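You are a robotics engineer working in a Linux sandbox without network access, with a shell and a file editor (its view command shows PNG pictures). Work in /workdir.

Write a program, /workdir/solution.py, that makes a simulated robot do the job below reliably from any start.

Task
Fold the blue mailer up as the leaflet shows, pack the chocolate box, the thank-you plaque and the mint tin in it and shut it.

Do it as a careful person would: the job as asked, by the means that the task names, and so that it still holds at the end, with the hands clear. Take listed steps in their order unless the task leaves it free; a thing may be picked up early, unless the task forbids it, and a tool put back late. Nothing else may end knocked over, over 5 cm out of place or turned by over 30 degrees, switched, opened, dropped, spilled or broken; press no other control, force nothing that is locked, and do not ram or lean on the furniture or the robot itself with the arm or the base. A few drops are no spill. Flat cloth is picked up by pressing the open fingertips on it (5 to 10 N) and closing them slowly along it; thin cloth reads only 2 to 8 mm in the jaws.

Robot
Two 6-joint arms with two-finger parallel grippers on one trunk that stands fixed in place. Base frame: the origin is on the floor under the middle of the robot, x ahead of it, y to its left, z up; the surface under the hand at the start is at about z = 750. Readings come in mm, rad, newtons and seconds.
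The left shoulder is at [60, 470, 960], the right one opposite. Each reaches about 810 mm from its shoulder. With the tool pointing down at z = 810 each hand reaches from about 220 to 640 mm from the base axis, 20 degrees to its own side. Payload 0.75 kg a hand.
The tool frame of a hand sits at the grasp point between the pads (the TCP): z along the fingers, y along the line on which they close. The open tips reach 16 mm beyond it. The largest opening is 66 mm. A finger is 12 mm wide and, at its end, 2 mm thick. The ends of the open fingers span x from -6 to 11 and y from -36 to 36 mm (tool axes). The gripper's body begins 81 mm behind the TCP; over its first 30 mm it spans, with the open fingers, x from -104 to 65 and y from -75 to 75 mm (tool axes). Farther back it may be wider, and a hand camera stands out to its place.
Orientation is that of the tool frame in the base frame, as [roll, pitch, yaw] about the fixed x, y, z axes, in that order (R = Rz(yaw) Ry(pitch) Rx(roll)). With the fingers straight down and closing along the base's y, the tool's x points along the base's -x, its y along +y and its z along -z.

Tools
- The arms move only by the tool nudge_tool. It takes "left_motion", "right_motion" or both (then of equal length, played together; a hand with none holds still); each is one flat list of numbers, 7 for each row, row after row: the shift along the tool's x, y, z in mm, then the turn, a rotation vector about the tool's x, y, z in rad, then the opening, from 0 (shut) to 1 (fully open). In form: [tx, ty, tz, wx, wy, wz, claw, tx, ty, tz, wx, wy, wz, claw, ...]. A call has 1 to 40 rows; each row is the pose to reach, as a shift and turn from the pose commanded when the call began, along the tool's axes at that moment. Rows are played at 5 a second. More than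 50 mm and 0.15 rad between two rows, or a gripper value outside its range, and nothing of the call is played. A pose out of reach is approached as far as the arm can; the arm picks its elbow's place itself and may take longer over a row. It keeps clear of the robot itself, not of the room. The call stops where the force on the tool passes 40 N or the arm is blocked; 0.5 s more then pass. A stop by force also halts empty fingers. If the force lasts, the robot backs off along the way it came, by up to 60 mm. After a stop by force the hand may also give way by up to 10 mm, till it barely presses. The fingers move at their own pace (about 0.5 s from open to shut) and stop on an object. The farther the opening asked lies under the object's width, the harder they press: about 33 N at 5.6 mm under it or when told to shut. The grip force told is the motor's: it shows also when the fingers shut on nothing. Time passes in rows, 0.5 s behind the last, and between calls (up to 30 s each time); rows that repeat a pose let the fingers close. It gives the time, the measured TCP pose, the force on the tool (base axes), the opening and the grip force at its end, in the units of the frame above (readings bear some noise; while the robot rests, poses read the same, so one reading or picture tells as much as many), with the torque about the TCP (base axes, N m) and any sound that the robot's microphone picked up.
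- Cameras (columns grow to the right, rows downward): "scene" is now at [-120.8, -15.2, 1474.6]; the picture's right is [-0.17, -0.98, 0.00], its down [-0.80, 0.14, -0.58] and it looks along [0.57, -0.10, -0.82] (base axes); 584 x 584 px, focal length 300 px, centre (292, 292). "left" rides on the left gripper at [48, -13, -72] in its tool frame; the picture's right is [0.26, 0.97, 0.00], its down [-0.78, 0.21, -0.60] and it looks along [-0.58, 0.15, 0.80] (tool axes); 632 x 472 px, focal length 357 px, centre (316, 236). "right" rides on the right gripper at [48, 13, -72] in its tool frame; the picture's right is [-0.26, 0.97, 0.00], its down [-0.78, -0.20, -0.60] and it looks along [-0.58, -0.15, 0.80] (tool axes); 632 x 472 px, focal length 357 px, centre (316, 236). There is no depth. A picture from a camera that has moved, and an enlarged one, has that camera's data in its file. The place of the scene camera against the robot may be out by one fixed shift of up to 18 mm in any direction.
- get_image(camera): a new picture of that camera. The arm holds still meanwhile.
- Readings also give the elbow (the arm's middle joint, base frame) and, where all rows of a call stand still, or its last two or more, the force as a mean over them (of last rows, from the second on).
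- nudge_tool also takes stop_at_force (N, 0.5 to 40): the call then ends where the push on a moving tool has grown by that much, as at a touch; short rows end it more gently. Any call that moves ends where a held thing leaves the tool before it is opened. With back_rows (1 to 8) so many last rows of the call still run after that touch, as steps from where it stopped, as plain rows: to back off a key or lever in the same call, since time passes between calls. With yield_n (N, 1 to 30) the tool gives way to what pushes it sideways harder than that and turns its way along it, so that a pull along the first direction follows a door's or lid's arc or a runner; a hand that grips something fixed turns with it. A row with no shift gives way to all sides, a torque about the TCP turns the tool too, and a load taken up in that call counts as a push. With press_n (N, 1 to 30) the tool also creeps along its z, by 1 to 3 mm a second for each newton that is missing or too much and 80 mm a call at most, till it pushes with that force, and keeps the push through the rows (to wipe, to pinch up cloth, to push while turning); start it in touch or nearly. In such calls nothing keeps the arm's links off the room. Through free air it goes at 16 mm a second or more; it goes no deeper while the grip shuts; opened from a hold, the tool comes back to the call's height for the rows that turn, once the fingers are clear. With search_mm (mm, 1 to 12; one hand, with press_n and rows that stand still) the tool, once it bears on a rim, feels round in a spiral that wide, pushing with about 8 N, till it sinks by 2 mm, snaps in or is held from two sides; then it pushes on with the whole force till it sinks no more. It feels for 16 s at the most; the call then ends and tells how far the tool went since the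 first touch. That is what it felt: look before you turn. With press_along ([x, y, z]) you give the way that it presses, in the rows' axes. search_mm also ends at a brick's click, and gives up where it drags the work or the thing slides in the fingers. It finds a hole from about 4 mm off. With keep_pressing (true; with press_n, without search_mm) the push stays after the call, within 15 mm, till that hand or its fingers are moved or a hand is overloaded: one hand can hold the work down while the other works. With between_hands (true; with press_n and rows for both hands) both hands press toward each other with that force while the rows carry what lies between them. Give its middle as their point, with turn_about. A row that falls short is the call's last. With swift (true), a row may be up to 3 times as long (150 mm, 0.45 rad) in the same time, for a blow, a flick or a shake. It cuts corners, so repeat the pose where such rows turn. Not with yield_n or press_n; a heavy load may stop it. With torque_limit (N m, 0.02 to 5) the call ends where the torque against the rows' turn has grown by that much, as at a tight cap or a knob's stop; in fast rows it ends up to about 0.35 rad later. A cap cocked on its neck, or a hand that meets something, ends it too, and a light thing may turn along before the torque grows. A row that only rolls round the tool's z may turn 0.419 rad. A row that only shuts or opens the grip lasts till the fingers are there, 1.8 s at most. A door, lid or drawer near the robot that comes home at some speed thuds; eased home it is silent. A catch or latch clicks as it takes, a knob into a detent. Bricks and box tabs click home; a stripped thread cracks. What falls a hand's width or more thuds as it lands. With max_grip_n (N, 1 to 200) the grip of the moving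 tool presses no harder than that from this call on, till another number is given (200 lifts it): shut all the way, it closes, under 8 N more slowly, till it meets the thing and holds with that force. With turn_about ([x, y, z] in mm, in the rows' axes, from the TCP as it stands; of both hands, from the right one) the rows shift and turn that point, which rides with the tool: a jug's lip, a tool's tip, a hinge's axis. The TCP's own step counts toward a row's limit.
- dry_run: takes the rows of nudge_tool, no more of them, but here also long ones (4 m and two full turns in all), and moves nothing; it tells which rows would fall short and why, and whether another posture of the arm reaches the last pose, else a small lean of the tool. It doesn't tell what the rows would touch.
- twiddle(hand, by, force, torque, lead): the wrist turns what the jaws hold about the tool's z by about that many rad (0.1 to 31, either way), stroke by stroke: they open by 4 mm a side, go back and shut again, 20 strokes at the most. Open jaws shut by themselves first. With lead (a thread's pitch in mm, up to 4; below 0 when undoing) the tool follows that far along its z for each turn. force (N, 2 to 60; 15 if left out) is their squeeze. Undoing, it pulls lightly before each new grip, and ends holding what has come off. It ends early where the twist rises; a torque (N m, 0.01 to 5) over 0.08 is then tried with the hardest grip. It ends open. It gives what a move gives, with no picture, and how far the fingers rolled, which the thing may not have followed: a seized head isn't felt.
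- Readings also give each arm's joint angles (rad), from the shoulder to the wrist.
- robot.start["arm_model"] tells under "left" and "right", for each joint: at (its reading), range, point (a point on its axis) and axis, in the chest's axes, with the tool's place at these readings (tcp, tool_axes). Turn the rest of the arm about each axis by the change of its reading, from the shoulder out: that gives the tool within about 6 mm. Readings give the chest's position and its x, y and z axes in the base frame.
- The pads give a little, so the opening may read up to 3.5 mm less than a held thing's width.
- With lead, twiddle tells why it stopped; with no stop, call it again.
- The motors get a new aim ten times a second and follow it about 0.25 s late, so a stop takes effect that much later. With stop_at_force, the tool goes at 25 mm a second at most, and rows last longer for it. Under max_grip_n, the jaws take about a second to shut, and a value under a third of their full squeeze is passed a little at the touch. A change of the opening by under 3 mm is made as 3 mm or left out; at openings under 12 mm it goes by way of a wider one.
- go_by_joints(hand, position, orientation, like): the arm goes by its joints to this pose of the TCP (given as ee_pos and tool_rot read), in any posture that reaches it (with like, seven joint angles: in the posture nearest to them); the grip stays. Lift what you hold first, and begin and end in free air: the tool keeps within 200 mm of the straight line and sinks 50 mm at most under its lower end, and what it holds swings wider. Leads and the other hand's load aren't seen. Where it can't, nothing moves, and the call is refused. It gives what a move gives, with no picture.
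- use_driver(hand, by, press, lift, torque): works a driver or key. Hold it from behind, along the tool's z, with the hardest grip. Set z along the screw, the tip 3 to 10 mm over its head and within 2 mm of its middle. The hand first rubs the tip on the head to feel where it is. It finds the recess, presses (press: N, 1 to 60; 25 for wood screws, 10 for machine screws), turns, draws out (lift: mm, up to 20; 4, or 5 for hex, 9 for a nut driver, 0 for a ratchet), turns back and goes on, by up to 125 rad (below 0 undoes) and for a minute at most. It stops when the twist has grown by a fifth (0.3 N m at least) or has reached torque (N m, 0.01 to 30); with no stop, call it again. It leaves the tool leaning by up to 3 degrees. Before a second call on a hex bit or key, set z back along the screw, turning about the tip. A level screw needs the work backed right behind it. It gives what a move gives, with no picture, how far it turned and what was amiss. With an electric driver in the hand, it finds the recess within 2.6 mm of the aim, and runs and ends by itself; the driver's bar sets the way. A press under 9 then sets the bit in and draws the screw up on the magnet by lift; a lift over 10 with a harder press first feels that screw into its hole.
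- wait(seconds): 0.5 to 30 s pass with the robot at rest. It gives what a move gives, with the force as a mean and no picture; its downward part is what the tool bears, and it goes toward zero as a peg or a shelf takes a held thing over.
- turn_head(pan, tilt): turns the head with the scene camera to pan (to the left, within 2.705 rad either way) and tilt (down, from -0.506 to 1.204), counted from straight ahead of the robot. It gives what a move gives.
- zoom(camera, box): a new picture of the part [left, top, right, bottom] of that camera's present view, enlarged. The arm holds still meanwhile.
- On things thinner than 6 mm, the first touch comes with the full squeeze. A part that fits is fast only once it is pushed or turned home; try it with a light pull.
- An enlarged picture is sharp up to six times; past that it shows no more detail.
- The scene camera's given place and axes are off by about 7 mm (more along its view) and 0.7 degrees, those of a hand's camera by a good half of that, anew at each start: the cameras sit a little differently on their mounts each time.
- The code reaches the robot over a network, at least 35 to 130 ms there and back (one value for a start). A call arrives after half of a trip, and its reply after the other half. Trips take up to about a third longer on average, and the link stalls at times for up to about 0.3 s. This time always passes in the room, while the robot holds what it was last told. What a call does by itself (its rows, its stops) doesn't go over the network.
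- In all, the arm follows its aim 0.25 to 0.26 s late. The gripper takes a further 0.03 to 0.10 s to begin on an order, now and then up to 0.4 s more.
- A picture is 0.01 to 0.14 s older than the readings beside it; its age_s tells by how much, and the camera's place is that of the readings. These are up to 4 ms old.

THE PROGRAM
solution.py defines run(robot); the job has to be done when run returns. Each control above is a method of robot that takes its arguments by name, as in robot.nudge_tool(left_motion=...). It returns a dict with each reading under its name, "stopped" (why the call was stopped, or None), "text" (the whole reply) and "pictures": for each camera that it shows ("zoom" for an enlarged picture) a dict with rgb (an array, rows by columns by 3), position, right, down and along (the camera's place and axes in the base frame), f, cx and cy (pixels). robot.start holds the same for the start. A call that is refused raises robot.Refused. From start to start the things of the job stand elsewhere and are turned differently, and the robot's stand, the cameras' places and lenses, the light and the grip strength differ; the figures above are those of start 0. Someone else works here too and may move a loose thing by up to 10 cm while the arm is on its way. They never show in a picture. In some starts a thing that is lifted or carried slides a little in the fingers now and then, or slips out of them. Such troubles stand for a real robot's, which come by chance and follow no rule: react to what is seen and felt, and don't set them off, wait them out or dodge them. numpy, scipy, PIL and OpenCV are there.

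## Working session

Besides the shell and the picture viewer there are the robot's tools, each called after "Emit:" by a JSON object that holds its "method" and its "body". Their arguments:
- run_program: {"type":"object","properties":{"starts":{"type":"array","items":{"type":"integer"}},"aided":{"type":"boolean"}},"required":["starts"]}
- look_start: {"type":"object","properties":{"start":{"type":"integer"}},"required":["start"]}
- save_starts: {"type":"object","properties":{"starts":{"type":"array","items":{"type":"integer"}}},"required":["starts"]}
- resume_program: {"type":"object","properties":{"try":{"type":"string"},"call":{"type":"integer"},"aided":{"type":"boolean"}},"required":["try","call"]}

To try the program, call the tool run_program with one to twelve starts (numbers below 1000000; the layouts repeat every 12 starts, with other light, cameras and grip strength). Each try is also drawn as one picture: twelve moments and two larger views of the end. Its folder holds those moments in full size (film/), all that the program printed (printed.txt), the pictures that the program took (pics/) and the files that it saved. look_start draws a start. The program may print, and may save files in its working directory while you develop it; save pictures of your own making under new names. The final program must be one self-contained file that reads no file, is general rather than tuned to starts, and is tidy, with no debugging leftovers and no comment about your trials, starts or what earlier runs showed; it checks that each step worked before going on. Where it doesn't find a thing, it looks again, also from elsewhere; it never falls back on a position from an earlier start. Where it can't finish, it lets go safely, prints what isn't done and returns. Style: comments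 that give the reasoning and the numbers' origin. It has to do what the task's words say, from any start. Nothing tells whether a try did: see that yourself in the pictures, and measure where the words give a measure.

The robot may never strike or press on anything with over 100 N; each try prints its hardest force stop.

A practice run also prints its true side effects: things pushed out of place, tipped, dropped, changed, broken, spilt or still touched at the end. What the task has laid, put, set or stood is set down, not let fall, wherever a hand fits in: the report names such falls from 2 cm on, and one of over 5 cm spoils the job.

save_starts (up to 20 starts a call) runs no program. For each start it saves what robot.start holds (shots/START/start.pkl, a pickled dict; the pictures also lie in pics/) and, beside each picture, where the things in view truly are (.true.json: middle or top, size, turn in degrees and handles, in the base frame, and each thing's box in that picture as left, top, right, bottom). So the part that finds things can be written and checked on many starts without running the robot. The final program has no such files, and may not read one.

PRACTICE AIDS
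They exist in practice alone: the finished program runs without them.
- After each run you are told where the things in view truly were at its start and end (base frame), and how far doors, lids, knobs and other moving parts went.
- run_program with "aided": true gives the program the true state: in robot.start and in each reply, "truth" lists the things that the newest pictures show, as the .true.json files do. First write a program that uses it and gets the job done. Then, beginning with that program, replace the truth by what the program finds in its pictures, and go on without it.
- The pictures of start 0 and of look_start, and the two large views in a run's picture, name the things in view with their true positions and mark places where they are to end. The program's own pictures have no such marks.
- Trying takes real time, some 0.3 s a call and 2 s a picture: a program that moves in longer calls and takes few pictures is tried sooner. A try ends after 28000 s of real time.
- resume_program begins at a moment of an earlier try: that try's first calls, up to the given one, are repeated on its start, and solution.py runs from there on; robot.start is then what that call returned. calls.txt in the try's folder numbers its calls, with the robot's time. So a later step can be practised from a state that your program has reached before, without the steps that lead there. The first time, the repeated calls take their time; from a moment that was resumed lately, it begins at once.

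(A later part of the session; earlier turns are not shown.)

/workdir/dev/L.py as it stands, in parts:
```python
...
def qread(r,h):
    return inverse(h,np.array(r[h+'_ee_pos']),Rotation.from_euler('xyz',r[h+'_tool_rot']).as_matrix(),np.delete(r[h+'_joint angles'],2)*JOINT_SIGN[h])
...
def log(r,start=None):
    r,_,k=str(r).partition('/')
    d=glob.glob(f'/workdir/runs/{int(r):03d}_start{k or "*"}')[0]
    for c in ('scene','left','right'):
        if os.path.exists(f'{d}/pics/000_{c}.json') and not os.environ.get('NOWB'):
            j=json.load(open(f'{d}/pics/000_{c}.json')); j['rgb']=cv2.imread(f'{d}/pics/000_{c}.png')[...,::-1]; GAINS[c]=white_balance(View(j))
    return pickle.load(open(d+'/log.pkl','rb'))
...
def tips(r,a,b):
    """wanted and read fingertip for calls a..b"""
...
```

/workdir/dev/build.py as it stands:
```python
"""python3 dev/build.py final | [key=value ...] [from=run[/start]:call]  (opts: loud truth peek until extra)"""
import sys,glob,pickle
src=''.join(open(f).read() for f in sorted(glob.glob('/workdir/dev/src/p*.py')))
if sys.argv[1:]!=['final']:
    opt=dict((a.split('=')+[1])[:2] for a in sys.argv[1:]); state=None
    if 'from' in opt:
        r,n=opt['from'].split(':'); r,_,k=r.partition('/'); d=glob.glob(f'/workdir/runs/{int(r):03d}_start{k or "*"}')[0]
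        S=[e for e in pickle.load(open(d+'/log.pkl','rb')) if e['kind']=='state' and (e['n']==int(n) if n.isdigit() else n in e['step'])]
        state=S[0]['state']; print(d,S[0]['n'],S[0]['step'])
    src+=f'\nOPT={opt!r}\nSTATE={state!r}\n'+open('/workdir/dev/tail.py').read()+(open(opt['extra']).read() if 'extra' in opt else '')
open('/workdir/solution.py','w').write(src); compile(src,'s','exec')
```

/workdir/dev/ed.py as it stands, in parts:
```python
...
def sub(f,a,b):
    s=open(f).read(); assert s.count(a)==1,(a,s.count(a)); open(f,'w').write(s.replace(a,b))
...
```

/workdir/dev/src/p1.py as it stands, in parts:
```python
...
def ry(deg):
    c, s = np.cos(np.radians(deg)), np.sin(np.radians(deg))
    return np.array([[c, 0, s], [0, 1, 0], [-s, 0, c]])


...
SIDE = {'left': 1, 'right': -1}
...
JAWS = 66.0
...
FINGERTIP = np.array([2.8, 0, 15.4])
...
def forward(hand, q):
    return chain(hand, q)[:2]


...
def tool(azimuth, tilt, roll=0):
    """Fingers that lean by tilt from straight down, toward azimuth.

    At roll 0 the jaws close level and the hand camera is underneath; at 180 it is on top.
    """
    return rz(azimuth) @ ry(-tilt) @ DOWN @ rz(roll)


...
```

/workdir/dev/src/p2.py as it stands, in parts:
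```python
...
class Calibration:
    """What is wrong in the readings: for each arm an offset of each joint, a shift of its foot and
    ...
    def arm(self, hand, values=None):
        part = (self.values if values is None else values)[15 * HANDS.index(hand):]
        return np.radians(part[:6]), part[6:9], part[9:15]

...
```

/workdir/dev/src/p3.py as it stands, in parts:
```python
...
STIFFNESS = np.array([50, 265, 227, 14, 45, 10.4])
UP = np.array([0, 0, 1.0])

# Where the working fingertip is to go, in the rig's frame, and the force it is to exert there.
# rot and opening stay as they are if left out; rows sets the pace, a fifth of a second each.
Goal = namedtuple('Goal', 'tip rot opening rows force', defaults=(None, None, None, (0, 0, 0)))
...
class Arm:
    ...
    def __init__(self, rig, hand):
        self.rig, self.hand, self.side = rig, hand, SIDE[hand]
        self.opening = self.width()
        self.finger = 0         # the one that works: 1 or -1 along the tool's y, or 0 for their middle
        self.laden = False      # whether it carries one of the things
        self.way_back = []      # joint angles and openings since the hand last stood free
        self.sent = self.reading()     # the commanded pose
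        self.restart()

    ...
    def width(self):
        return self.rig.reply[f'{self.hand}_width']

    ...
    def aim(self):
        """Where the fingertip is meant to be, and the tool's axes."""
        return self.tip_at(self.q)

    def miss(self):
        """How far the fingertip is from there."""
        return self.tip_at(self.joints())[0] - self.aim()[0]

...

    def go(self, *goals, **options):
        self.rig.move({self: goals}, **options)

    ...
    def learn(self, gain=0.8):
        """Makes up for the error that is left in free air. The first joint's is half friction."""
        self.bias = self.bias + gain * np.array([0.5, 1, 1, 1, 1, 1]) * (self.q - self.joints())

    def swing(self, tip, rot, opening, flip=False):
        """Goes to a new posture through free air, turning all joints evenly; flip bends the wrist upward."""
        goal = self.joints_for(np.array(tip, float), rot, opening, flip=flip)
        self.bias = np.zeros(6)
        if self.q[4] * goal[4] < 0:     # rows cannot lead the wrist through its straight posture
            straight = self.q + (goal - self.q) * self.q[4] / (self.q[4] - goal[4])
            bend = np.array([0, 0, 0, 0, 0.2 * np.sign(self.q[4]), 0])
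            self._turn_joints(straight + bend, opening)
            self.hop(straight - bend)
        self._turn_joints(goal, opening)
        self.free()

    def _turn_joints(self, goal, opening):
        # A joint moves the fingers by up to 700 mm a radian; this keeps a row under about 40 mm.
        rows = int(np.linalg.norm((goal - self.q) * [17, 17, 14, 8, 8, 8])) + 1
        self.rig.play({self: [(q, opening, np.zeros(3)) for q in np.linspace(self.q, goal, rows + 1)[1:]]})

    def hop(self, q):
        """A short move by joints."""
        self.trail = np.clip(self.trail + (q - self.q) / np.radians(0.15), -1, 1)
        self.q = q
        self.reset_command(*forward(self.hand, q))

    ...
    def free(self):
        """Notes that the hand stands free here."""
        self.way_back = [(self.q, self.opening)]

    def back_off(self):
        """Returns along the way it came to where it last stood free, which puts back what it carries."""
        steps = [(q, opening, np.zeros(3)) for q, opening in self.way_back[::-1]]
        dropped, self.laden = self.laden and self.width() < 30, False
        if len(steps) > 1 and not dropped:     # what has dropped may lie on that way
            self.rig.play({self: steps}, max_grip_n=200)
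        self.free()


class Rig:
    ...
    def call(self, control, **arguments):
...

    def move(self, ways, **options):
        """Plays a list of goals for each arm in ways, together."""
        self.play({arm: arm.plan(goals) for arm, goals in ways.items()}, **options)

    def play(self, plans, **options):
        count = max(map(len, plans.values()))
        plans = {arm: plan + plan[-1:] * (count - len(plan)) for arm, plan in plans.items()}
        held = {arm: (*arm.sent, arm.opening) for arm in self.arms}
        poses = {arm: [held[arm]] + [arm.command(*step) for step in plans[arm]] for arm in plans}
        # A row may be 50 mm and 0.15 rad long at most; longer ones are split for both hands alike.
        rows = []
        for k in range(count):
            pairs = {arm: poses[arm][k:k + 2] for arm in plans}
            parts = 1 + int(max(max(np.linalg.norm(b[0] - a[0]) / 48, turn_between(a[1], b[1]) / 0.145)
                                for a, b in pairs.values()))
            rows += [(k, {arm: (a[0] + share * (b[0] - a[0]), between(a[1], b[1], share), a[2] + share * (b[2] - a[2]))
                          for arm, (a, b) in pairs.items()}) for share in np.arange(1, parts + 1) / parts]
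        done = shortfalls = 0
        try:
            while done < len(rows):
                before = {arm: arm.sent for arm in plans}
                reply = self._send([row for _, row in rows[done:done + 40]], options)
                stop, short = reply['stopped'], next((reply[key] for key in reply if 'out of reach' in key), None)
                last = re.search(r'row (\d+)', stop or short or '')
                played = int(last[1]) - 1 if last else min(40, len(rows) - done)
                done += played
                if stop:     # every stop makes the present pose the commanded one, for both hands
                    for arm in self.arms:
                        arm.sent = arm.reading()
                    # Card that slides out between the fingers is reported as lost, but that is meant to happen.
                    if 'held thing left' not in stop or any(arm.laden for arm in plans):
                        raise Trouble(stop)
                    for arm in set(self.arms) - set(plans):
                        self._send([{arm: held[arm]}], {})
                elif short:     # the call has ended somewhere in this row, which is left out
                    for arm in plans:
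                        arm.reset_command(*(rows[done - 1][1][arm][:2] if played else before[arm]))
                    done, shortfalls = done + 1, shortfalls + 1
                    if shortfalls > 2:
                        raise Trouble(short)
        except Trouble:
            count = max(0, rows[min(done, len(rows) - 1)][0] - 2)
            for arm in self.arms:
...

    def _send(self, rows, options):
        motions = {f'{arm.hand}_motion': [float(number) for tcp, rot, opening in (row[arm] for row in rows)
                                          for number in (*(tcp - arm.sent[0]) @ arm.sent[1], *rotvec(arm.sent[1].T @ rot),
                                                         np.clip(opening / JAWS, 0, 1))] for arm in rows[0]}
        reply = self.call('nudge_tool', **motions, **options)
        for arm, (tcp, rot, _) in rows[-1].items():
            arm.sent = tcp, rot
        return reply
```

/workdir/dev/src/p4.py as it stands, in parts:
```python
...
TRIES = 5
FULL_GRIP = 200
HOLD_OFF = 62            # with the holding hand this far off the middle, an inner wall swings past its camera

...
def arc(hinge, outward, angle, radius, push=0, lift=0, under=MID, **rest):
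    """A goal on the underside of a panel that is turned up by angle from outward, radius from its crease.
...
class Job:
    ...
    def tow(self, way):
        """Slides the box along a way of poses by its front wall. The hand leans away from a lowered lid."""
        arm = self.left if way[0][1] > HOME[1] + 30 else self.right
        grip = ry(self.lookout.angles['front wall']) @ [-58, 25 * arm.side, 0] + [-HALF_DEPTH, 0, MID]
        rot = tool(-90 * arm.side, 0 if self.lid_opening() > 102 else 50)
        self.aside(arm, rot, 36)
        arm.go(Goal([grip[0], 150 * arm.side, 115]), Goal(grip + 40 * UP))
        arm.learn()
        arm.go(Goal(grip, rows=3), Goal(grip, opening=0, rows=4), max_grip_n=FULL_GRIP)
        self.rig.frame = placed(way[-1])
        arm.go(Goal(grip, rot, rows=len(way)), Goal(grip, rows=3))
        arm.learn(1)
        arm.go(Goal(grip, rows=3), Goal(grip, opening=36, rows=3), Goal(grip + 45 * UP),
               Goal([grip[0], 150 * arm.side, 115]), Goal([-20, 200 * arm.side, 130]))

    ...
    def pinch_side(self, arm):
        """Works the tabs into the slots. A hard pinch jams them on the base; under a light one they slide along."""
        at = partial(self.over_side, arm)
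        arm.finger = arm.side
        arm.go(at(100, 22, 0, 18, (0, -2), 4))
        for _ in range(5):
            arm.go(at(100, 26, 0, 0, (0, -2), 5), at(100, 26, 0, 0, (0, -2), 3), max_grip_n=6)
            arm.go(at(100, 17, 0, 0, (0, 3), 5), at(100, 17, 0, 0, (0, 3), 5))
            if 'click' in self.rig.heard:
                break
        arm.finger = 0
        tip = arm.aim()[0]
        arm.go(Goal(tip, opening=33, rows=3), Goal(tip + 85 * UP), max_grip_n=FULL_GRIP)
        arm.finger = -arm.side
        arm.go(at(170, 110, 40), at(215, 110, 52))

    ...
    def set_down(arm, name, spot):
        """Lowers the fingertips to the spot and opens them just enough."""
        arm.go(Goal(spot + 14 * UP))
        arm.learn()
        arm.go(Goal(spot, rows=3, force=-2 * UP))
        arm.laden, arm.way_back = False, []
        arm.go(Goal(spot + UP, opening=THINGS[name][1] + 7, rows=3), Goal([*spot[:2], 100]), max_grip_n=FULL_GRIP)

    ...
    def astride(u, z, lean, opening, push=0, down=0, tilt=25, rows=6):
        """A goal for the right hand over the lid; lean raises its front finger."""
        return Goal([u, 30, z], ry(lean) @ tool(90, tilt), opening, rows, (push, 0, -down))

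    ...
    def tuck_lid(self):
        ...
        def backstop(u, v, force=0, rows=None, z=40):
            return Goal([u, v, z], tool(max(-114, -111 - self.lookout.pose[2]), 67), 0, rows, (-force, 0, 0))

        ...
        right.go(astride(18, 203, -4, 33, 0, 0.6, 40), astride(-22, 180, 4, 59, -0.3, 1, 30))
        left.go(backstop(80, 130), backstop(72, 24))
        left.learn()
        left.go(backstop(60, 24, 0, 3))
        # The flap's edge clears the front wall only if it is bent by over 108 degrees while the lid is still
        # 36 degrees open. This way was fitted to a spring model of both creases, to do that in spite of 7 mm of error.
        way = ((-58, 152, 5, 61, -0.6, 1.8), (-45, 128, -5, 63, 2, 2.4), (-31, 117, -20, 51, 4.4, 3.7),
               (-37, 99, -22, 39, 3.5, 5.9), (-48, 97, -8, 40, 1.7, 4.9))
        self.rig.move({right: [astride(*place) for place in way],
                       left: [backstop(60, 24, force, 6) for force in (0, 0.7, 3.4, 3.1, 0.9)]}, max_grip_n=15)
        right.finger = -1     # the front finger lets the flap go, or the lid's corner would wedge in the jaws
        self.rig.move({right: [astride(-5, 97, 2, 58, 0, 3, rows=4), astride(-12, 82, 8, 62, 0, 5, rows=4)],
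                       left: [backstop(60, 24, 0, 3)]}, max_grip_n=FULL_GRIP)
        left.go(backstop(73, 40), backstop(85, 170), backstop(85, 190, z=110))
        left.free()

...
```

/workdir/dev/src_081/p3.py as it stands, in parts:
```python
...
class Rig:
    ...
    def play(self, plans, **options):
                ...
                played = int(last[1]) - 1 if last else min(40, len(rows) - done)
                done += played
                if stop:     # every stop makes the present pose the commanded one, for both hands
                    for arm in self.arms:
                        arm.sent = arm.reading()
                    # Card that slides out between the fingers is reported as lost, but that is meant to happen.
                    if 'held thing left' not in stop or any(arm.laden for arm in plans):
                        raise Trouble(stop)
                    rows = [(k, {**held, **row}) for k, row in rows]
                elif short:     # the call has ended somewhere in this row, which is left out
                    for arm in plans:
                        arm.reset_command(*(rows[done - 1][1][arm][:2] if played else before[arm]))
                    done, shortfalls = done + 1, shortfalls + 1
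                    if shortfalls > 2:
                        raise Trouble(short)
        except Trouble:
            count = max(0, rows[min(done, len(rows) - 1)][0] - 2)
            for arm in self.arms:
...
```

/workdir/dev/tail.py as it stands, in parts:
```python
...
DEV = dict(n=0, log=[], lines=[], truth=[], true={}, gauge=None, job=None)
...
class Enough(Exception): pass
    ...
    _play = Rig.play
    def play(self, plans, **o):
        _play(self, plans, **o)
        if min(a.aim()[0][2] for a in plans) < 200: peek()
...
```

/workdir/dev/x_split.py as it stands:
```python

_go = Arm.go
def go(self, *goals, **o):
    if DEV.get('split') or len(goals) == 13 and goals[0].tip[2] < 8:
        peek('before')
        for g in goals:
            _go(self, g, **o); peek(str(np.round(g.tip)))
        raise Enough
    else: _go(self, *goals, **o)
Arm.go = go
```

```bash
cd /workdir && cut -c1-150 runs/088_start37/dev.txt | grep -v "err \[[^]]*\] $" | sed -n '/ROLL IN THE RIGHT/,/RAISE THE LEFT/p' | head -20; python3 - <<'E' | grep " l " | head -30
exec(open('dev/L.py').read())
tips('88/37',262,337)
E
cut -c1-150 runs/088_start35/dev.txt | grep -v "err \[[^]]*\] $" | sed -n '/ROLL IN THE RIGHT/,/ROLL IN THE LEFT/p' | head -20
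```

```text
266 ROLL IN THE RIGHT SIDE t=531
268     stopped in row 4 (right hand): the held thing left the tool; the comma
269     stopped in row 1 (right hand): the held thing left the tool; the comma
283   at [399.8 -21.6   6.2] err [-1.  -0.3  0. ] lid=-43 row=90/90 rwt=90/71 riw=90 fw=86/86 bw=84/86 
289   at [398.3 -22.3   5.8] err [-1.  -0.4 -0.1] lid=-43/-45 row=90 rwt=90/72 riw=90 fw=86/86 bw=84/86 
289 ROLL IN THE RIGHT SIDE t=582
304   at [396.7 -22.2   5.8] err [-1.4 -0.  -0.2] lid=-43/-45 row=90 rwt=90/69 riw=90 fw=86/86 bw=84/86 
310   at [396.8 -21.8   5.8] err [-1.2 -0.1 -0.2] lid=-43/-45 row=90 rwt=90/70 riw=90 fw=86/86 bw=84/86 
310 ROLL IN THE RIGHT SIDE t=630
322     heard: click, click 
325   at [395.8 -21.9   6.1] err [-0.2 -0.5  0. ] lid=-44/-45 row=90 rwt=90/81 riw=90 fw=89/88 bw=85/87 
331   at [395.8 -21.5   6. ] err [-1.3 -0.3 -0.1] lid=-45/-46 row=90 rwt=90/89 riw=90 fw=89/88 bw=85/87 
331 RAISE THE LEFT SIDE t=676
262 l [ 0. 60.  3.] miss [ 0.6  4.  -0.1] [0.5 0.2 0.7] F [  0.   0. -14.] w 56 55.0
264 l [ 0. 60.  3.] miss [ 0.7  3.9 -0.1] [0.5 0.2 0.7] F [  0.   0. -14.] w 56 55.0
332 l [-30. 200. 130.] miss [ 1.8 -4.7 24.2] [-3.  -1.9  0.3] F [0. 0. 0.] w 20 20.3
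316 ROLL IN THE RIGHT SIDE t=668
318     stopped in row 4 (right hand): the held thing left the tool; the comma
322     heard: click, click 
325   at [396.4 -18.2   1.1] err [-0.4  0.4 -0. ] lid=-44/-46 row=90 rwt=90/81 riw=90 fw=88/87 bw=85/88 
331   at [396.5 -18.4   1.1] err [-0.2  0.2 -0.1] lid=-44/-46 row=90 rwt=90/89 riw=90 fw=88/88 bw=85/88 
331 RAISE THE LEFT SIDE t=701
364   at [397.6 -20.3   2.1] err [-0.9  0.3 -0.1] lid=-44 low=0/0 lwt=0/0 liw=1/0 fw=90/89 bw=86/88 
364 RAISE THE LEFT SIDE t=771
382   at [399.1 -20.5   1.7] err [-0.8  0.3 -0.3] lid=-44 low=1/1 lwt=0/-1 liw=-0/-0 fw=90/89 bw=86/88 
382 RAISE THE LEFT SIDE t=815
400   at [399.9 -20.7   1.3] err [-0.8  0.3 -0. ] lid=-44 low=2/2 lwt=0/-1 liw=-1/-1 fw=90/89 bw=86/88 
400 RAISE THE LEFT SIDE t=858
418   at [401.4 -21.4   1. ] err [-0.5  0.3 -0.2] lid=-44 low=47/47 lwt=44/55 liw=17/3 fw=88/88 bw=87/88 
418 ROLL IN THE LEFT SIDE t=901
```

```bash
cd /workdir && python3 - <<'E' | grep " l " | head -30
exec(open('dev/L.py').read())
tips('88/35',314,356)
for e in log('88/35'):
    if 317<=e['n']<=320 and 'r' in e: print(' l ',e['n'],e['kind'],e['r']['left_ee_pos'],e['r']['left_contact_force'],e['r']['stopped'],[k for k in e['r'] if 'left' not in k and 'right' not in k])
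E
```

```text
314 l [ 0. 58.  3.] miss [-0.3  4.2 -0.1] [0.6 0.  0.9] F [  0.   0. -16.] w 56 56.1
332 l [-30. 200. 130.] miss [ 0.8 -3.3 10.5] [-1.1 -1.   0. ] F [0. 0. 0.] w 20 20.2
343 l [-30. 200. 130.] miss [-0.4 -2.4 11.3] [-1.3 -1.1  0. ] F [0. 0. 0.] w 20 20.2
345 l [-30. 200. 130.] miss [-0.5 -2.4 11.6] [-1.3 -1.1  0. ] F [0. 0. 0.] w 20 20.2
347 l [-20. 200. 130.] miss [-1.1 -3.8  9.1] [-1.2 -0.9  0. ] F [0. 0. 0.] w 20 20.2
348 l [-20. 200. 130.] miss [ 1.5 -1.   7. ] [-1.1 -0.6  0.2] F [0. 0. 0.] w 66 65.9
349 l [  0. 270. 100.] miss [ 0.6 -0.4  3.3] [-0.9 -0.4  0.1] F [0. 0. 0.] w 66 65.9
350 l [ -0. 260.  14.] miss [ 1.3 -2.9  2.6] [-0.9 -0.4  0.3] F [0. 0. 0.] w 66 65.9
351 l [ -0. 252.   1.] miss [-0.4  0.2  0.5] [-0.1  0.3  0.4] F [ 0. -4. -2.] w 66 65.9
352 l [ -0. 225.  58.] miss [-3.1 -8.8  3. ] [-1.1 -0.1 -0.3] F [ 0. -3. -2.] w 66 65.9
353 l [  0. 242.  67.] miss [ 2.6 -0.4  1.6] [-0.3 -0.4 -0.3] F [0. 0. 0.] w 66 65.9
354 l [  0. 330.  60.] miss [1.7 1.3 3.1] [-0.1 -0.5 -0. ] F [0. 0. 0.] w 66 65.9
355 l [  0. 280.  50.] miss [-2.1 -1.6  2. ] [-0.3  0.2 -0.6] F [0. 0. 0.] w 0 0.0
356 l [  0. 264.   7.] miss [ 0.6 -0.2  5. ] [-0.4  0.3 -0.5] F [0. 0. 0.] w 0 0.0
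 l  317 nudge_tool [397.5, 49.4, 767.5] [-3.1, 2.8, 25.2] None ['stopped', 'time_s', 'chest position', 'chest axes', 'head pan, tilt', 'truth']
 l  318 nudge_tool [397.5, 49.3, 767.8] [0.8, -0.6, 2.9] stopped in row 4 (right hand): the held thing left the tool; the commanded pose is now the measured one ['stopped', 'time_s', 'chest position', 'chest axes', 'head pan, tilt', 'truth']
 l  319 nudge_tool [397.7, 49.2, 767.7] [-3.9, 4.4, 16.7] None ['stopped', 'time_s', 'chest position', 'chest axes', 'head pan, tilt', 'truth']
 l  320 nudge_tool [397.8, 49.2, 767.7] [-4.9, 4.8, 16.3] None ['stopped', 'time_s', 'chest position', 'chest axes', 'head pan, tilt', 'truth']
```

```bash
cd /workdir && python3 - <<'E'
exec(open('dev/L.py').read())
# every pry of the last whole runs: miss and read force at the edge and at the top
import re
for r in ['88/37','88/35','88/27','88/33','88/34','88/36','88/38','88/41','81/22','81/23','81/28','81/30']:
    L=log(r); C=Calibration(); C.values=[e for e in L if e['kind']=='survey'][-1]['values']; out=[]
    for e in L:
        if e['kind']!='nudge_tool': continue
        for h,(q,w,fing,F) in e['arms'].items():
            off,sh,_=C.arm(h); A,o=e['frame']
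            def T(q): P,R=forward(h,q+off); return (P+sh+R@(FINGERTIP+[0,fing*w/2,0])-o)@A
            p=T(q)
            if abs(abs(p[1])-251.5)<1 and p[2]<3 and abs(p[0])<1 and w==66:
                n=e['n']; e2=[x for x in L if x['kind']=='nudge_tool' and x['n']==n+1][0]; e0=[x for x in L if x['kind']=='nudge_tool' and x['n']==n-1][0]
                s=np.array([1,SIDE[h],1])
                m0=(T(qread(e0['r'],h))-T(e0['arms'][h][0]))*s; m1=(T(qread(e['r'],h))-p)*s; m2=(T(qread(e2['r'],h))-T(e2['arms'][h][0]))*s
                print(r,h[0],n,'free',m0.round(1),'edge',m1.round(1),'top',m2.round(1),'ok' if m2[1]>-6 else 'LOST')
E
```

```text
88/37 r 253 free [-2.2  2.4 -3. ] edge [ 0.1  1.2 -0.8] top [ 2.  -3.5  3.8] ok
88/37 l 350 free [ 4.1 -8.4 18.1] edge [ -4.3 -12.9   3.8] top [-1.2 -8.9  5.7] LOST
88/37 l 368 free [ 5.2 -7.3 17.4] edge [ -4.1 -12.2   4.8] top [-1.7 -8.8  5. ] LOST
88/37 l 386 free [ 5.  -7.9 16.3] edge [ -3.3 -10.6   5. ] top [-0.8 -8.1  8.2] LOST
88/37 l 404 free [ 5.3 -8.5 17. ] edge [ -4.1 -11.5   5.4] top [-1.8 -7.9  7.2] LOST
88/37 l 422 free [ 4.9 -8.6 17.5] edge [ -4.  -10.6   6.2] top [-2.2 -7.7  6.2] LOST
88/35 r 303 free [-2.6  1.1 -4.4] edge [-1.   0.9 -0.2] top [ 1.3 -3.3  4.1] ok
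88/35 l 351 free [ 1.3 -2.9  2.6] edge [-0.4  0.2  0.5] top [-3.1 -8.8  3. ] LOST
88/35 l 369 free [ 0.9 -2.6  4.8] edge [-0.6 -0.1 -0.6] top [-1.5 -5.8  1.4] ok
88/35 l 387 free [ 0.6 -3.1  3.7] edge [-0.1 -0.3 -0.4] top [-2.1 -5.3  2.5] ok
88/35 l 405 free [ 0. -2.  4.] edge [-0.8 -1.2 -0.4] top [-1.3 -6.4  1.7] LOST
88/27 r 294 free [-1.6  1.8 -3.4] edge [-0.4  0.5 -0.6] top [ 1.6 -4.2  4.2] ok
88/27 l 341 free [-1.9  2.8 -2.9] edge [-2.2  0.3 -1.1] top [ 1.2 -3.2  2.5] ok
88/33 r 286 free [-1.6  0.8 -3.9] edge [-0.7  1.3 -0.6] top [-0.  -3.3  4. ] ok
88/33 l 339 free [ 2.3 -3.1  4.9] edge [-1.2 -0.1 -0.6] top [ 0.9 -2.7  2.8] ok
88/34 r 282 free [-1.6  1.3 -3.3] edge [-0.1  1.   0.6] top [ 1.  -2.3  3.4] ok
88/34 l 332 free [ 1.5 -2.9  4.4] edge [-0.3  0.   0.6] top [ 2.2 -2.4  3.6] ok
88/36 r 256 free [-2.7  0.4 -3.1] edge [0.7 4.4 0.7] top [ 2.3 -2.2  4. ] ok
88/36 l 302 free [-2.5  0.6 -2.4] edge [-1.3  0.2 -0.5] top [ 1.5 -0.9  1.6] ok
88/38 r 287 free [-2.2  1.1 -3.2] edge [-0.8  1.2 -0.8] top [ 0.7 -3.1  3.7] ok
88/38 l 364 free [ 2.7 -2.3  4.1] edge [-2.3 -0.2 -0.5] top [ 1.2 -2.6  3.6] ok
88/41 r 281 free [-3.9  1.7 -2.7] edge [ 0.5  1.1 -0.5] top [ 2.6 -2.1  3.1] ok
88/41 l 332 free [ 1.8 -2.8  5.3] edge [-0.2 -0.4  0.2] top [ 2.1 -4.3  4. ] ok
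81/22 r 277 free [-2.4  2.  -2.8] edge [-0.1  1.5  0. ] top [ 1.4 -2.8  3.7] ok
81/22 l 342 free [ 1.9 -1.6  4.7] edge [0.2 0.3 0. ] top [ 2.3 -3.9  4.3] ok
81/23 r 301 free [-1.7  2.5 -3.7] edge [0.8 0.8 0.6] top [ 2.  -3.   4.4] ok
81/23 l 366 free [ 2.6 -3.5  4.3] edge [-0.3  0.2  0.3] top [ 1.2 -1.7  3.7] ok
81/28 r 267 free [-0.5  0.7 -3.7] edge [-0.5  1.4  0.3] top [ 0.1 -2.2  3.7] ok
81/28 l 315 free [ 2.1 -1.7  4.1] edge [0.6 0.3 1. ] top [ 2.7 -2.8  3.8] ok
81/30 r 282 free [-1.5  2.7 -2.9] edge [-2.3  0.4  0.1] top [ 0.4 -2.4  3.2] ok
81/30 l 326 free [-0.1 -0.9  4.1] edge [1.3 0.4 0.3] top [ 6.1 -3.   4.5] ok
```

```bash
cd /workdir && python3 - <<'E'
exec(open('dev/ed.py').read())
sub(p3,'''                    for arm in set(self.arms) - set(plans):
                        self._send([{arm: held[arm]}], {})
''','''                    rows = [(k, {**held, **row}) for k, row in rows]
''')
sub(p3,'''        self.laden = False      # whether''','''        self.grip = FULL_GRIP   # the most that the jaws may squeeze
        self.laden = False      # whether''')
sub(p3,'''UP = np.array([0, 0, 1.0])
''','''UP = np.array([0, 0, 1.0])
FULL_GRIP = 200     # lifts the limit on the grip
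''')
sub(p4,'''FULL_GRIP = 200
''','')
sub(p3,'''    def go(self, *goals, **options):
        self.rig.move({self: goals}, **options)''','''    def go(self, *goals, grip=None):
        self.grip = grip or self.grip
        self.rig.move({self: goals})''')
sub(p3,'''            self.rig.play({self: steps}, max_grip_n=200)
        self.free()''','''            self.rig.play({self: steps})
        self.free()''')
sub(p3,'''        dropped, self.laden = self.laden and self.width() < 30, False
''','''        dropped, self.laden, self.grip = self.laden and self.width() < 30, False, FULL_GRIP
''')
sub(p3,'''    def move(self, ways, **options):''','''    def move(self, ways):''')
sub(p3,'''ways.items()}, **options)''','''ways.items()})''')
sub(p3,'''    def play(self, plans, **options):''','''    def play(self, plans):''')
sub(p3,'''rows[done:done + 40]], options)''','''rows[done:done + 40]])''')
sub(p3,'''    def _send(self, rows, options):''','''    def _send(self, rows):''')
sub(p3,'''**motions, **options)''','''**motions, max_grip_n=min(arm.grip for arm in rows[0]))''')
sub(p3,'''        self._turn_joints(goal, opening)
        self.free()''','''        self._turn_joints(goal, opening)
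        if np.linalg.norm(self.miss()) > 12:     # more than friction explains: the count of the rows has gone astray
            self.hop(goal)
        self.free()''')
s=open(p4).read()
s=s.replace("""        self.rig.move({right: [astride(*place) for place in way],
                       left: [backstop(60, 24, force, 6) for force in (0, 0.7, 3.4, 3.1, 0.9)]}, max_grip_n=15)
        right.finger = -1     # the""","""        right.grip = 15
        self.rig.move({right: [astride(*place) for place in way],
                       left: [backstop(60, 24, force, 6) for force in (0, 0.7, 3.4, 3.1, 0.9)]})
        right.grip = FULL_GRIP
        right.finger = -1     # the""").replace("left: [backstop(60, 24, 0, 3)]}, max_grip_n=FULL_GRIP)","left: [backstop(60, 24, 0, 3)]})")
# only these three lift a limit that was set before
keep=['Goal(tip + 85 * UP), max_grip_n=FULL_GRIP)','Goal([*spot[:2], 100]), max_grip_n=FULL_GRIP)']
for k in keep: assert k in s; s=s.replace(k,k.replace('max_grip_n','grip'))
s=s.replace(', max_grip_n=FULL_GRIP','').replace('max_grip_n=','grip=')
open(p4,'w').write(s)
sub('dev/tail.py',"def play(self, plans, **o):\n        _play(self, plans, **o)","def play(self, plans):\n        _play(self, plans)")
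E
grep -n "grip" dev/src/p4.py | grep -v "Goal(grip\|grip\[0\]" | cut -c1-170; sed -i "s/len(goals) == 13 and/len(goals) == 12 and/" dev/x_split.py;  python3 dev/build.py loud extra=dev/x_split.py from=88/35:331
```

```text
290:        Crosswise the gripper's body stays clear of the lid's flaps; else it leaves the side walls free.
388:        """Slides the blank along a way of poses under two fingertips, which grip card better than the table does."""
411:        grip = ry(self.lookout.angles['front wall']) @ [-58, 25 * arm.side, 0] + [-HALF_DEPTH, 0, MID]
555:        # The turn and the lean keep the gripper's body off the lid and the other hand.
628:            arm.go(at(100, 26, 0, 0, (0, -2), 5), at(100, 26, 0, 0, (0, -2), 3), grip=6)
634:        arm.go(Goal(tip, opening=33, rows=3), Goal(tip + 85 * UP), grip=FULL_GRIP)
726:        arm.go(Goal([0, 0, 4], rows=1), Goal([0, 0, 4], opening=0, rows=6), grip=25)
740:        arm.go(Goal(spot + UP, opening=THINGS[name][1] + 7, rows=3), Goal([*spot[:2], 100]), grip=FULL_GRIP)
844:        right.grip = 15
847:        right.grip = FULL_GRIP
/workdir/runs/088_start35 331 raise the left side
```

Emit:
{"method": "resume_program", "body": {"try": "088_start35", "call": 331, "aided": true}}

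```text
start 35: the program ran to its end; ended at 754 s after 47 calls; force stops 0; side effects: gift box is still touched; gift box right inner is still touched; picture: runs/089_start35/film.png
truly, at the start (base frame, mm): blue mailer middle [323.0, 10.0, 751.0], turned -72.0 degrees; chocolate box middle [328.0, 343.0, 758.0], turned -95.0 degrees; blue mailer inside top [327.0, 11.0, 753.0], turned -72.0 degrees; thank-you plaque middle [315.0, -350.0, 758.0], turned -72.0 degrees; mint tin middle [415.0, -395.0, 758.0], turned -93.0 degrees; blue mailer back wall middle [413.0, 39.0, 751.0], turned to -0.0 degrees (shut 90.0, open 0.0); blue mailer left back ear middle [374.0, 153.0, 751.0], turned to 0.0 degrees (shut 90.0, open 0.0); blue mailer left outer wall middle [281.0, 139.0, 751.0], turned to -0.0 degrees (shut 90.0, open 0.0); blue mailer left wall top middle [268.0, 178.0, 751.0], turned to 0.0 degrees (shut 90.0, open 0.0); blue mailer front wall middle [234.0, -19.0, 751.0], turned to -0.0 degrees (shut 90.0, open 0.0); blue mailer left front ear middle [198.0, 96.0, 751.0], turned to -0.0 degrees (shut 90.0, open 0.0); blue mailer lid middle [500.0, 68.0, 751.0], turned to -0.0 degrees (shut 90.0, open 0.0); blue mailer left lid wing middle [464.0, 177.0, 751.0], turned to 0.0 degrees (shut 90.0, open 0.0); blue mailer right back ear middle [448.0, -75.0, 751.0], turned to 0.0 degrees (shut 90.0, open 0.0); blue mailer left inner wall middle [256.0, 216.0, 751.0], turned to 0.0 degrees (shut 90.0, open 0.0); blue mailer right outer wall middle [365.0, -119.0, 751.0], turned to -0.0 degrees (shut 90.0, open 0.0)
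truly, at the end (base frame, mm): blue mailer middle [401.0, -19.0, 751.0], turned -88.0 degrees; chocolate box middle [323.0, 479.0, 758.0], turned -91.0 degrees; blue mailer inside top [405.0, -19.0, 753.0], turned -88.0 degrees; thank-you plaque middle [312.0, -474.0, 758.0], turned -89.0 degrees; mint tin middle [404.0, -459.0, 758.0], turned -91.0 degrees; blue mailer right inner wall middle [404.0, -110.0, 790.0], turned to 90.6 degrees (shut 90.0, open 0.0); blue mailer right outer wall middle [405.0, -117.0, 789.0], turned to 89.6 degrees (shut 90.0, open 0.0); blue mailer right front ear middle [372.0, -115.0, 788.0], turned to 89.5 degrees (shut 90.0, open 0.0); blue mailer right back ear middle [437.0, -113.0, 788.0], turned to 89.5 degrees (shut 90.0, open 0.0); blue mailer right wall top middle [404.0, -114.0, 827.0], turned to 88.9 degrees (shut 90.0, open 0.0); blue mailer front wall middle [343.0, -21.0, 789.0], turned to 88.0 degrees (shut 90.0, open 0.0); blue mailer back wall middle [459.0, -17.0, 789.0], turned to 88.0 degrees (shut 90.0, open 0.0); blue mailer left wall top middle [395.0, 158.0, 752.0], turned to 0.2 degrees (shut 90.0, open 0.0); blue mailer left inner wall middle [393.0, 198.0, 752.0], turned to -0.1 degrees (shut 90.0, open 0.0); blue mailer left outer wall middle [396.0, 117.0, 752.0], turned to -0.0 degrees (shut 90.0, open 0.0); blue mailer left front ear middle [365.0, 78.0, 788.0], turned to 82.6 degrees (shut 90.0, open 0.0)
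truly, parts that move: blue mailer back wall turns from 90 (shut) to 0 (open) degrees: -0 at the start, -0 to 161.9 on the way, 88 at the end; blue mailer left back ear turns from 90 (shut) to 0 (open) degrees: 0 at the start, -78.8 to 172 on the way, 88.7 at the end; blue mailer left outer wall turns from 90 (shut) to 0 (open) degrees: -0 at the start, -0 to 0.4 on the way, -0 at the end; blue mailer left wall top turns from 90 (shut) to 0 (open) degrees: 0 at the start, 0 to 0.4 on the way, 0.2 at the end; blue mailer front wall turns from 90 (shut) to 0 (open) degrees: -0 at the start, -0 to 155.7 on the way, 88 at the end; blue mailer left front ear turns from 90 (shut) to 0 (open) degrees: -0 at the start, -60.1 to 172 on the way, 82.6 at the end; blue mailer lid turns from 90 (shut) to 0 (open) degrees: -0 at the start, -78.3 to 3.2 on the way, -46.2 at the end; blue mailer left lid wing turns from 90 (shut) to 0 (open) degrees: 0 at the start, 0 to 0.3 on the way, 0.2 at the end
331 RAISE THE LEFT SIDE t=701
335   at [396.6 -18.5   1.1] err [-0.7  0.1 -0. ] 3 looks
339   at [396.4 -17.9   1. ] err [-0.4  0.7 -0.3] 
348   at [396.3 -20.2   1.9] err [-0.5  0.4 -0.2] 
354     before [397.1 -20.6   2. ] l[ -0.1 251.4   2.8] miss[-0.1 -0.1  1.8] w65.9
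356     [  0. 251.   5.] [397.1 -20.6   2. ] l[ -3.9 237.1  12.1] miss[ -3.9 -14.3   7.2] w65.9
358     [  0. 251.   9.] [397.1 -20.6   2. ] l[ -2.8 236.3  15.1] miss[ -2.8 -14.9   6.2] w65.9
360     [  0. 251.  13.] [397.1 -20.6   2. ] l[ -2.5 235.9  20. ] miss[ -2.5 -14.7   7.3] w65.9
362     [  0. 250.  17.] [397.3 -20.6   2. ] l[ -3.  236.3  23.5] miss[ -3.  -13.7   7. ] w65.9
364     [  0. 249.  22.] [397.5 -20.6   2.1] l[ -2.8 236.1  28.2] miss[ -2.8 -12.7   6.6] w65.9
366     [  0. 247.  27.] [397.5 -20.6   2.1] l[ -3.5 234.4  33.9] miss[ -3.5 -12.7   7.3] w65.9
368     [  0. 245.  33.] [397.5 -20.6   2.1] l[ -2.5 231.   39.8] miss[ -2.5 -13.6   7.2] w65.9
370     [  0. 242.  38.] [397.5 -20.6   2.1] l[ -4.4 229.1  44.6] miss[ -4.4 -12.6   6.2] w65.9
372     [  0. 238.  44.] [397.5 -20.6   2.1] l[ -4.1 226.5  49.4] miss[ -4.1 -11.7   5.4] w65.9
374     [  0. 234.  49.] [397.5 -20.6   2.1] l[ -4.3 224.2  55.6] miss[ -4.3 -10.1   6.4] w65.9
376     [  0. 230.  54.] [397.5 -20.6   2.1] l[ -4.2 221.1  60.4] miss[-4.2 -8.8  6.4] w65.9
378     [  0. 225.  58.] [397.5 -20.6   2.1] l[ -4.3 216.   63.9] miss[-4.3 -9.   5.4] w65.9
```

```bash
cd /workdir && cat > dev/x_pry.py <<'E'

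def truth3(hand):
    job = DEV['job']; DEV['peeking'] = 1; job.rig.call('get_image', camera='scene'); DEV['peeking'] = 0
    return [round(DEV['true'].get(f'{hand} {n}', 0), 1) for n in ('outer wall', 'wall top', 'inner wall')]
def pry(arm, hinge, outward, length, top, push, lift=lambda angle: 1, rot=lambda angle: None):
    s = arm.side; pos = lambda: (arm.aim()[0] + arm.miss()).round(1)[1:]
    for rep in range(2):
      for tilt, down, push, gap in ((20, 2, 3.5, 8), (20, 4, 3.5, 8), (20, 4, 3.5, 4), (20, 4, 2.5, 4), (30, 3, 3.5, 4), (30, 3, 2.5, 4), (12, 4, 3.5, 4)):
        beside = np.r_[hinge, 0] + (length + gap) * np.array(outward)
        arm.go(Goal(beside + 40 * UP, tool(-90 * s, tilt, -90 * s), JAWS), Goal(beside + 14 * UP, rows=2))
        arm.learn()
        arm.go(Goal(beside, rows=3, force=-down * UP)); a = pos()
        arm.go(arc(hinge, outward, 0, length, push + 0.5, -down, 0.4, rows=4)); b = pos()
        arm.go(*[arc(hinge, outward, angle, length, push, 1, 0.4, rows=3) for angle in (3, 6, 9)])
        print(tilt, down, push, gap, a, b, pos(), truth3(arm.hand))
        arm.go(arc(hinge, outward, 9, length + 20, rows=3), Goal(beside + 60 * UP + 20 * np.array(outward)))
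    raise Enough
Job.pry = staticmethod(pry)
E
python3 dev/build.py extra=dev/x_pry.py from=88/35:331
```

```text
/workdir/runs/088_start35 331 raise the left side
```

Emit:
{"method": "resume_program", "body": {"try": "088_start35", "call": 331, "aided": true}}

```text
start 35: the program ran to its end; ended at 843 s after 103 calls; force stops 0; side effects: gift box is still touched; gift box right inner is still touched; picture: runs/090_start35/film.png
truly, at the start (base frame, mm): blue mailer middle [323.0, 10.0, 751.0], turned -72.0 degrees; chocolate box middle [328.0, 343.0, 758.0], turned -95.0 degrees; blue mailer inside top [327.0, 11.0, 753.0], turned -72.0 degrees; thank-you plaque middle [315.0, -350.0, 758.0], turned -72.0 degrees; mint tin middle [415.0, -395.0, 758.0], turned -93.0 degrees; blue mailer back wall middle [413.0, 39.0, 751.0], turned to -0.0 degrees (shut 90.0, open 0.0); blue mailer left back ear middle [374.0, 153.0, 751.0], turned to 0.0 degrees (shut 90.0, open 0.0); blue mailer left outer wall middle [281.0, 139.0, 751.0], turned to -0.0 degrees (shut 90.0, open 0.0); blue mailer left wall top middle [268.0, 178.0, 751.0], turned to 0.0 degrees (shut 90.0, open 0.0); blue mailer front wall middle [234.0, -19.0, 751.0], turned to -0.0 degrees (shut 90.0, open 0.0); blue mailer left front ear middle [198.0, 96.0, 751.0], turned to -0.0 degrees (shut 90.0, open 0.0); blue mailer lid middle [500.0, 68.0, 751.0], turned to -0.0 degrees (shut 90.0, open 0.0); blue mailer left lid wing middle [464.0, 177.0, 751.0], turned to 0.0 degrees (shut 90.0, open 0.0); blue mailer right back ear middle [448.0, -75.0, 751.0], turned to 0.0 degrees (shut 90.0, open 0.0); blue mailer left inner wall middle [256.0, 216.0, 751.0], turned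 to 0.0 degrees (shut 90.0, open 0.0); blue mailer right outer wall middle [365.0, -119.0, 751.0], turned to -0.0 degrees (shut 90.0, open 0.0)
truly, at the end (base frame, mm): blue mailer middle [406.0, -21.0, 751.0], turned -90.0 degrees; chocolate box middle [323.0, 479.0, 758.0], turned -91.0 degrees; blue mailer inside top [410.0, -21.0, 753.0], turned -90.0 degrees; thank-you plaque middle [312.0, -474.0, 758.0], turned -89.0 degrees; mint tin middle [404.0, -459.0, 758.0], turned -91.0 degrees; blue mailer right inner wall middle [406.0, -112.0, 790.0], turned to 90.7 degrees (shut 90.0, open 0.0); blue mailer right outer wall middle [406.0, -119.0, 789.0], turned to 89.6 degrees (shut 90.0, open 0.0); blue mailer right front ear middle [374.0, -116.0, 788.0], turned to 89.5 degrees (shut 90.0, open 0.0); blue mailer right wall top middle [406.0, -116.0, 827.0], turned to 88.8 degrees (shut 90.0, open 0.0); blue mailer front wall middle [348.0, -21.0, 789.0], turned to 88.3 degrees (shut 90.0, open 0.0); blue mailer left inner wall middle [405.0, 196.0, 752.0], turned to 0.7 degrees (shut 90.0, open 0.0); blue mailer back wall middle [463.0, -20.0, 789.0], turned to 88.2 degrees (shut 90.0, open 0.0); blue mailer left wall top middle [405.0, 156.0, 752.0], turned to 0.6 degrees (shut 90.0, open 0.0); blue mailer left outer wall middle [405.0, 115.0, 751.0], turned to -0.0 degrees (shut 90.0, open 0.0); blue mailer right lid wing middle [503.0, -135.0, 866.0], turned to 8.8 degrees (shut 90.0, open 0.0); blue mailer lid middle [505.0, -20.0, 863.0], turned to -46.2 degrees (shut 90.0, open 0.0)
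truly, parts that move: blue mailer back wall turns from 90 (shut) to 0 (open) degrees: -0 at the start, -0 to 88.2 on the way, 88.2 at the end; blue mailer left back ear turns from 90 (shut) to 0 (open) degrees: 0 at the start, 0 to 88.7 on the way, 88.7 at the end; blue mailer left outer wall turns from 90 (shut) to 0 (open) degrees: -0 at the start, -0 to 7.1 on the way, -0 at the end; blue mailer left wall top turns from 90 (shut) to 0 (open) degrees: 0 at the start, 0 to 4.5 on the way, 0.6 at the end; blue mailer front wall turns from 90 (shut) to 0 (open) degrees: -0 at the start, -0 to 88.3 on the way, 88.3 at the end; blue mailer left front ear turns from 90 (shut) to 0 (open) degrees: -0 at the start, -0 to 82.6 on the way, 82.6 at the end; blue mailer lid turns from 90 (shut) to 0 (open) degrees: -0 at the start, -46.5 to -0 on the way, -46.2 at the end; blue mailer left lid wing turns from 90 (shut) to 0 (open) degrees: 0 at the start, 0 to 0.2 on the way, 0.2 at the end
20 2 3.5 8 [259.8   0.8] [251.6   1.5] [236.2  20.4] [0.2, 0.7, 0.7]
20 4 3.5 8 [261.8   0.6] [250.8   0.6] [249.6  13.8] [1.6, 4.4, 4.2]
20 4 3.5 4 [256.4   0.4] [250.6   0.8] [249.7  14.1] [1.3, 4.3, 4.3]
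20 4 2.5 4 [256.2   0.3] [250.8   0.5] [249.9  15.6] [2.0, 4.3, 4.1]
30 3 3.5 4 [256.4   0.8] [251.    0.8] [240.7  17.2] [7.1, 3.9, 3.5]
30 3 2.5 4 [256.1   0.6] [250.2   0.9] [245.8  16. ] [5.3, 3.4, 3.1]
12 4 3.5 4 [257.3   0. ] [251.    0.2] [250.1  11.5] [1.7, 3.3, 3.1]
20 2 3.5 8 [260.8   0.4] [250.4   0.5] [249.7  13.4] [1.9, 3.6, 3.4]
20 4 3.5 8 [263.    0.3] [251.1   0.5] [249.1  13.3] [1.6, 3.9, 3.8]
20 4 3.5 4 [256.5   0.3] [250.1   0.6] [249.3  14.4] [1.8, 4.0, 3.9]
20 4 2.5 4 [256.1   0.4] [250.3   0.5] [249.4  12.5] [2.0, 3.1, 2.9]
30 3 3.5 4 [256.3   0.5] [249.5   1. ] [240.8  18.2] [6.9, 3.8, 3.4]
30 3 2.5 4 [256.4   0.8] [249.9   1. ] [244.   16.4] [5.8, 3.6, 3.2]
12 4 3.5 4 [256.7   0.2] [250.    0.2] [248.9  13.8] [1.4, 4.5, 4.4]
```

```bash
cd /workdir && grep -h -A7 "LIFT THE RIGHT WING" runs/088_start{27,33,35,38}/dev.txt runs/081_start{22,23,32}/dev.txt | grep "rw=" | cut -c1-90; grep -A12 "STAND UP THE FRONT" runs/088_start35/dev.txt | grep "fw=" | cut -c1-100; grep "LIFT THE" runs/088_start35/dev.txt; cat > dev/x_pry.py <<'E'

def truth3(hand):
    job = DEV['job']; DEV['peeking'] = 1; job.rig.call('get_image', camera='scene'); DEV['peeking'] = 0
    return [round(DEV['true'].get(n, 0), 1) for n in ('back wall', 'lid', 'right wing')]
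def pry(arm, hinge, outward, length, top, push, lift=lambda angle: 1, rot=lambda angle: None):
    s = arm.side; pos = lambda: (arm.aim()[0] + arm.miss()).round(1)
    for tilt, down, push, gap in ((24, 2, 5.5, 8), (24, 4, 5.5, 5), (24, 4, 3.5, 5), (15, 4, 3.5, 5), (15, 4, 5, 5)):
        beside = np.r_[hinge, 0] + (length + gap) * np.array(outward)
        arm.go(Goal(beside + 40 * UP, ry(-4) @ tool(90, tilt, 90), JAWS), Goal(beside + 14 * UP, rows=2))
        arm.learn()
        arm.go(Goal(beside, rows=3, force=-down * UP)); a = pos()
        arm.go(arc(hinge, outward, 0, length, push + 0.5, -down, 0.4, rows=4)); b = pos()
        arm.go(*[arc(hinge, outward, angle, length, push, 1, 0.4, rows=3) for angle in (3, 6, 9)])
        print(tilt, down, push, gap, a, b, pos(), truth3(arm.hand))
        if push == 5:
            for angle in (12, 16, 20, 25, 30, 35, 40):
                g = arc(hinge, outward, angle, length, 4, 1, 0.4, rows=3); arm.go(g); print(angle, arm.miss().round(1), truth3(0))
        arm.go(arc(hinge, outward, 9, length + 20, rows=3), Goal(beside + 60 * UP + 20 * np.array(outward)))
    raise Enough
Job.pry = staticmethod(pry)
E
python3 dev/build.py extra=dev/x_pry.py from=88/35:lift
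```

```text
153   at [396.4 -20.5   1.8] err [-0.6  0.7 -0.1] rw=2/1 
168   at [396.1 -21.8   3.5] err [-1.   0.4 -0.3] rw=29/28 
197   at [404.1 -15.9   7.5] err [-0.2  0.2 -0.5] bw=88/90 lid=-44 lbe=-43/-45 rbe=-35 rw=
152   at [395.8 -20.7   2.8] err [-0.9 -0.4 -0.1] rw=4/3 
167   at [397.3 -22.3   4.3] err [-0.8 -0.1  0.3] rw=26/25 
198   at [400.5 -19.8   3.8] err [-0.3 -0.5 -0.2] bw=87/88 lid=-43 lbe=-41/-45 rbe=-37/-37
140   at [390.4 -20.4   3.8] err [-0.7  0.2 -0.4] rw=4/3 
163   at [393.5 -24.3   2.7] err [-0.7  0.2 -0.4] rw=29/28 
184   at [396.6 -21.9   4.8] err [-0.1  0.4 -0.3] bw=88/89 lid=-45 lbe=-42/-45 rbe=-38/-38
146   at [389.2 -22.8   3.2] err [-0.2  0.  -0. ] rw=1/0 
169   at [395.6 -23.7   2.6] err [-0.3  0.2  0.2] rw=21/20 
191   at [397.8 -22.2   4. ] err [-0.1  0.1 -0.1] bw=88/90 lid=-44 lbe=-45/-45 rbe=-41/-41
148   at [395.8 -17.5   0.7] err [-0.6 -0.3  0.2] rw=4/3 
163   at [396.9 -20.5   2.2] err [-0.6 -0.5 -0.1] rw=27/26 
184   at [401.  -19.3   4.7] err [-0.2 -0.7 -0.4] bw=88/90 lid=-44 lbe=-43/-45 rbe=-46/-45
144   at [387.9 -24.2   4.9] err [-0.5  0.  -0. ] rw=5/4 
167   at [392.4 -18.    2.6] err [-0.6 -0.2 -0.2] rw=28/27 
153   at [397.1 -25.4   3.9] err [-0.3 -0.2  0.3] rw=5/4 
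176   at [394.4 -19.2   1. ] err [-0.4 -0.4 -0.1] rw=26/24 
197   at [398.1 -16.    3.6] err [-0.1  0.2  0.1] bw=89/90 lid=-43 lbe=-22/-45 rbe=-45/-45
199   at [412.6 -22.7   7.7] err [-0.5  0.2 -0.2] fw=3 lid=-44 lfe=1/0 rfe=1 
222   at [416.5 -21.9   8.6] err [-0.3  0.3 -0.3] fw=92 lid=-44 lfe=-33/-32 rfe=-33/-32 
116 LIFT THE RIGHT WING t=208
140 LIFT THE RIGHT WING t=261
/workdir/runs/088_start35 116 lift the right wing
```

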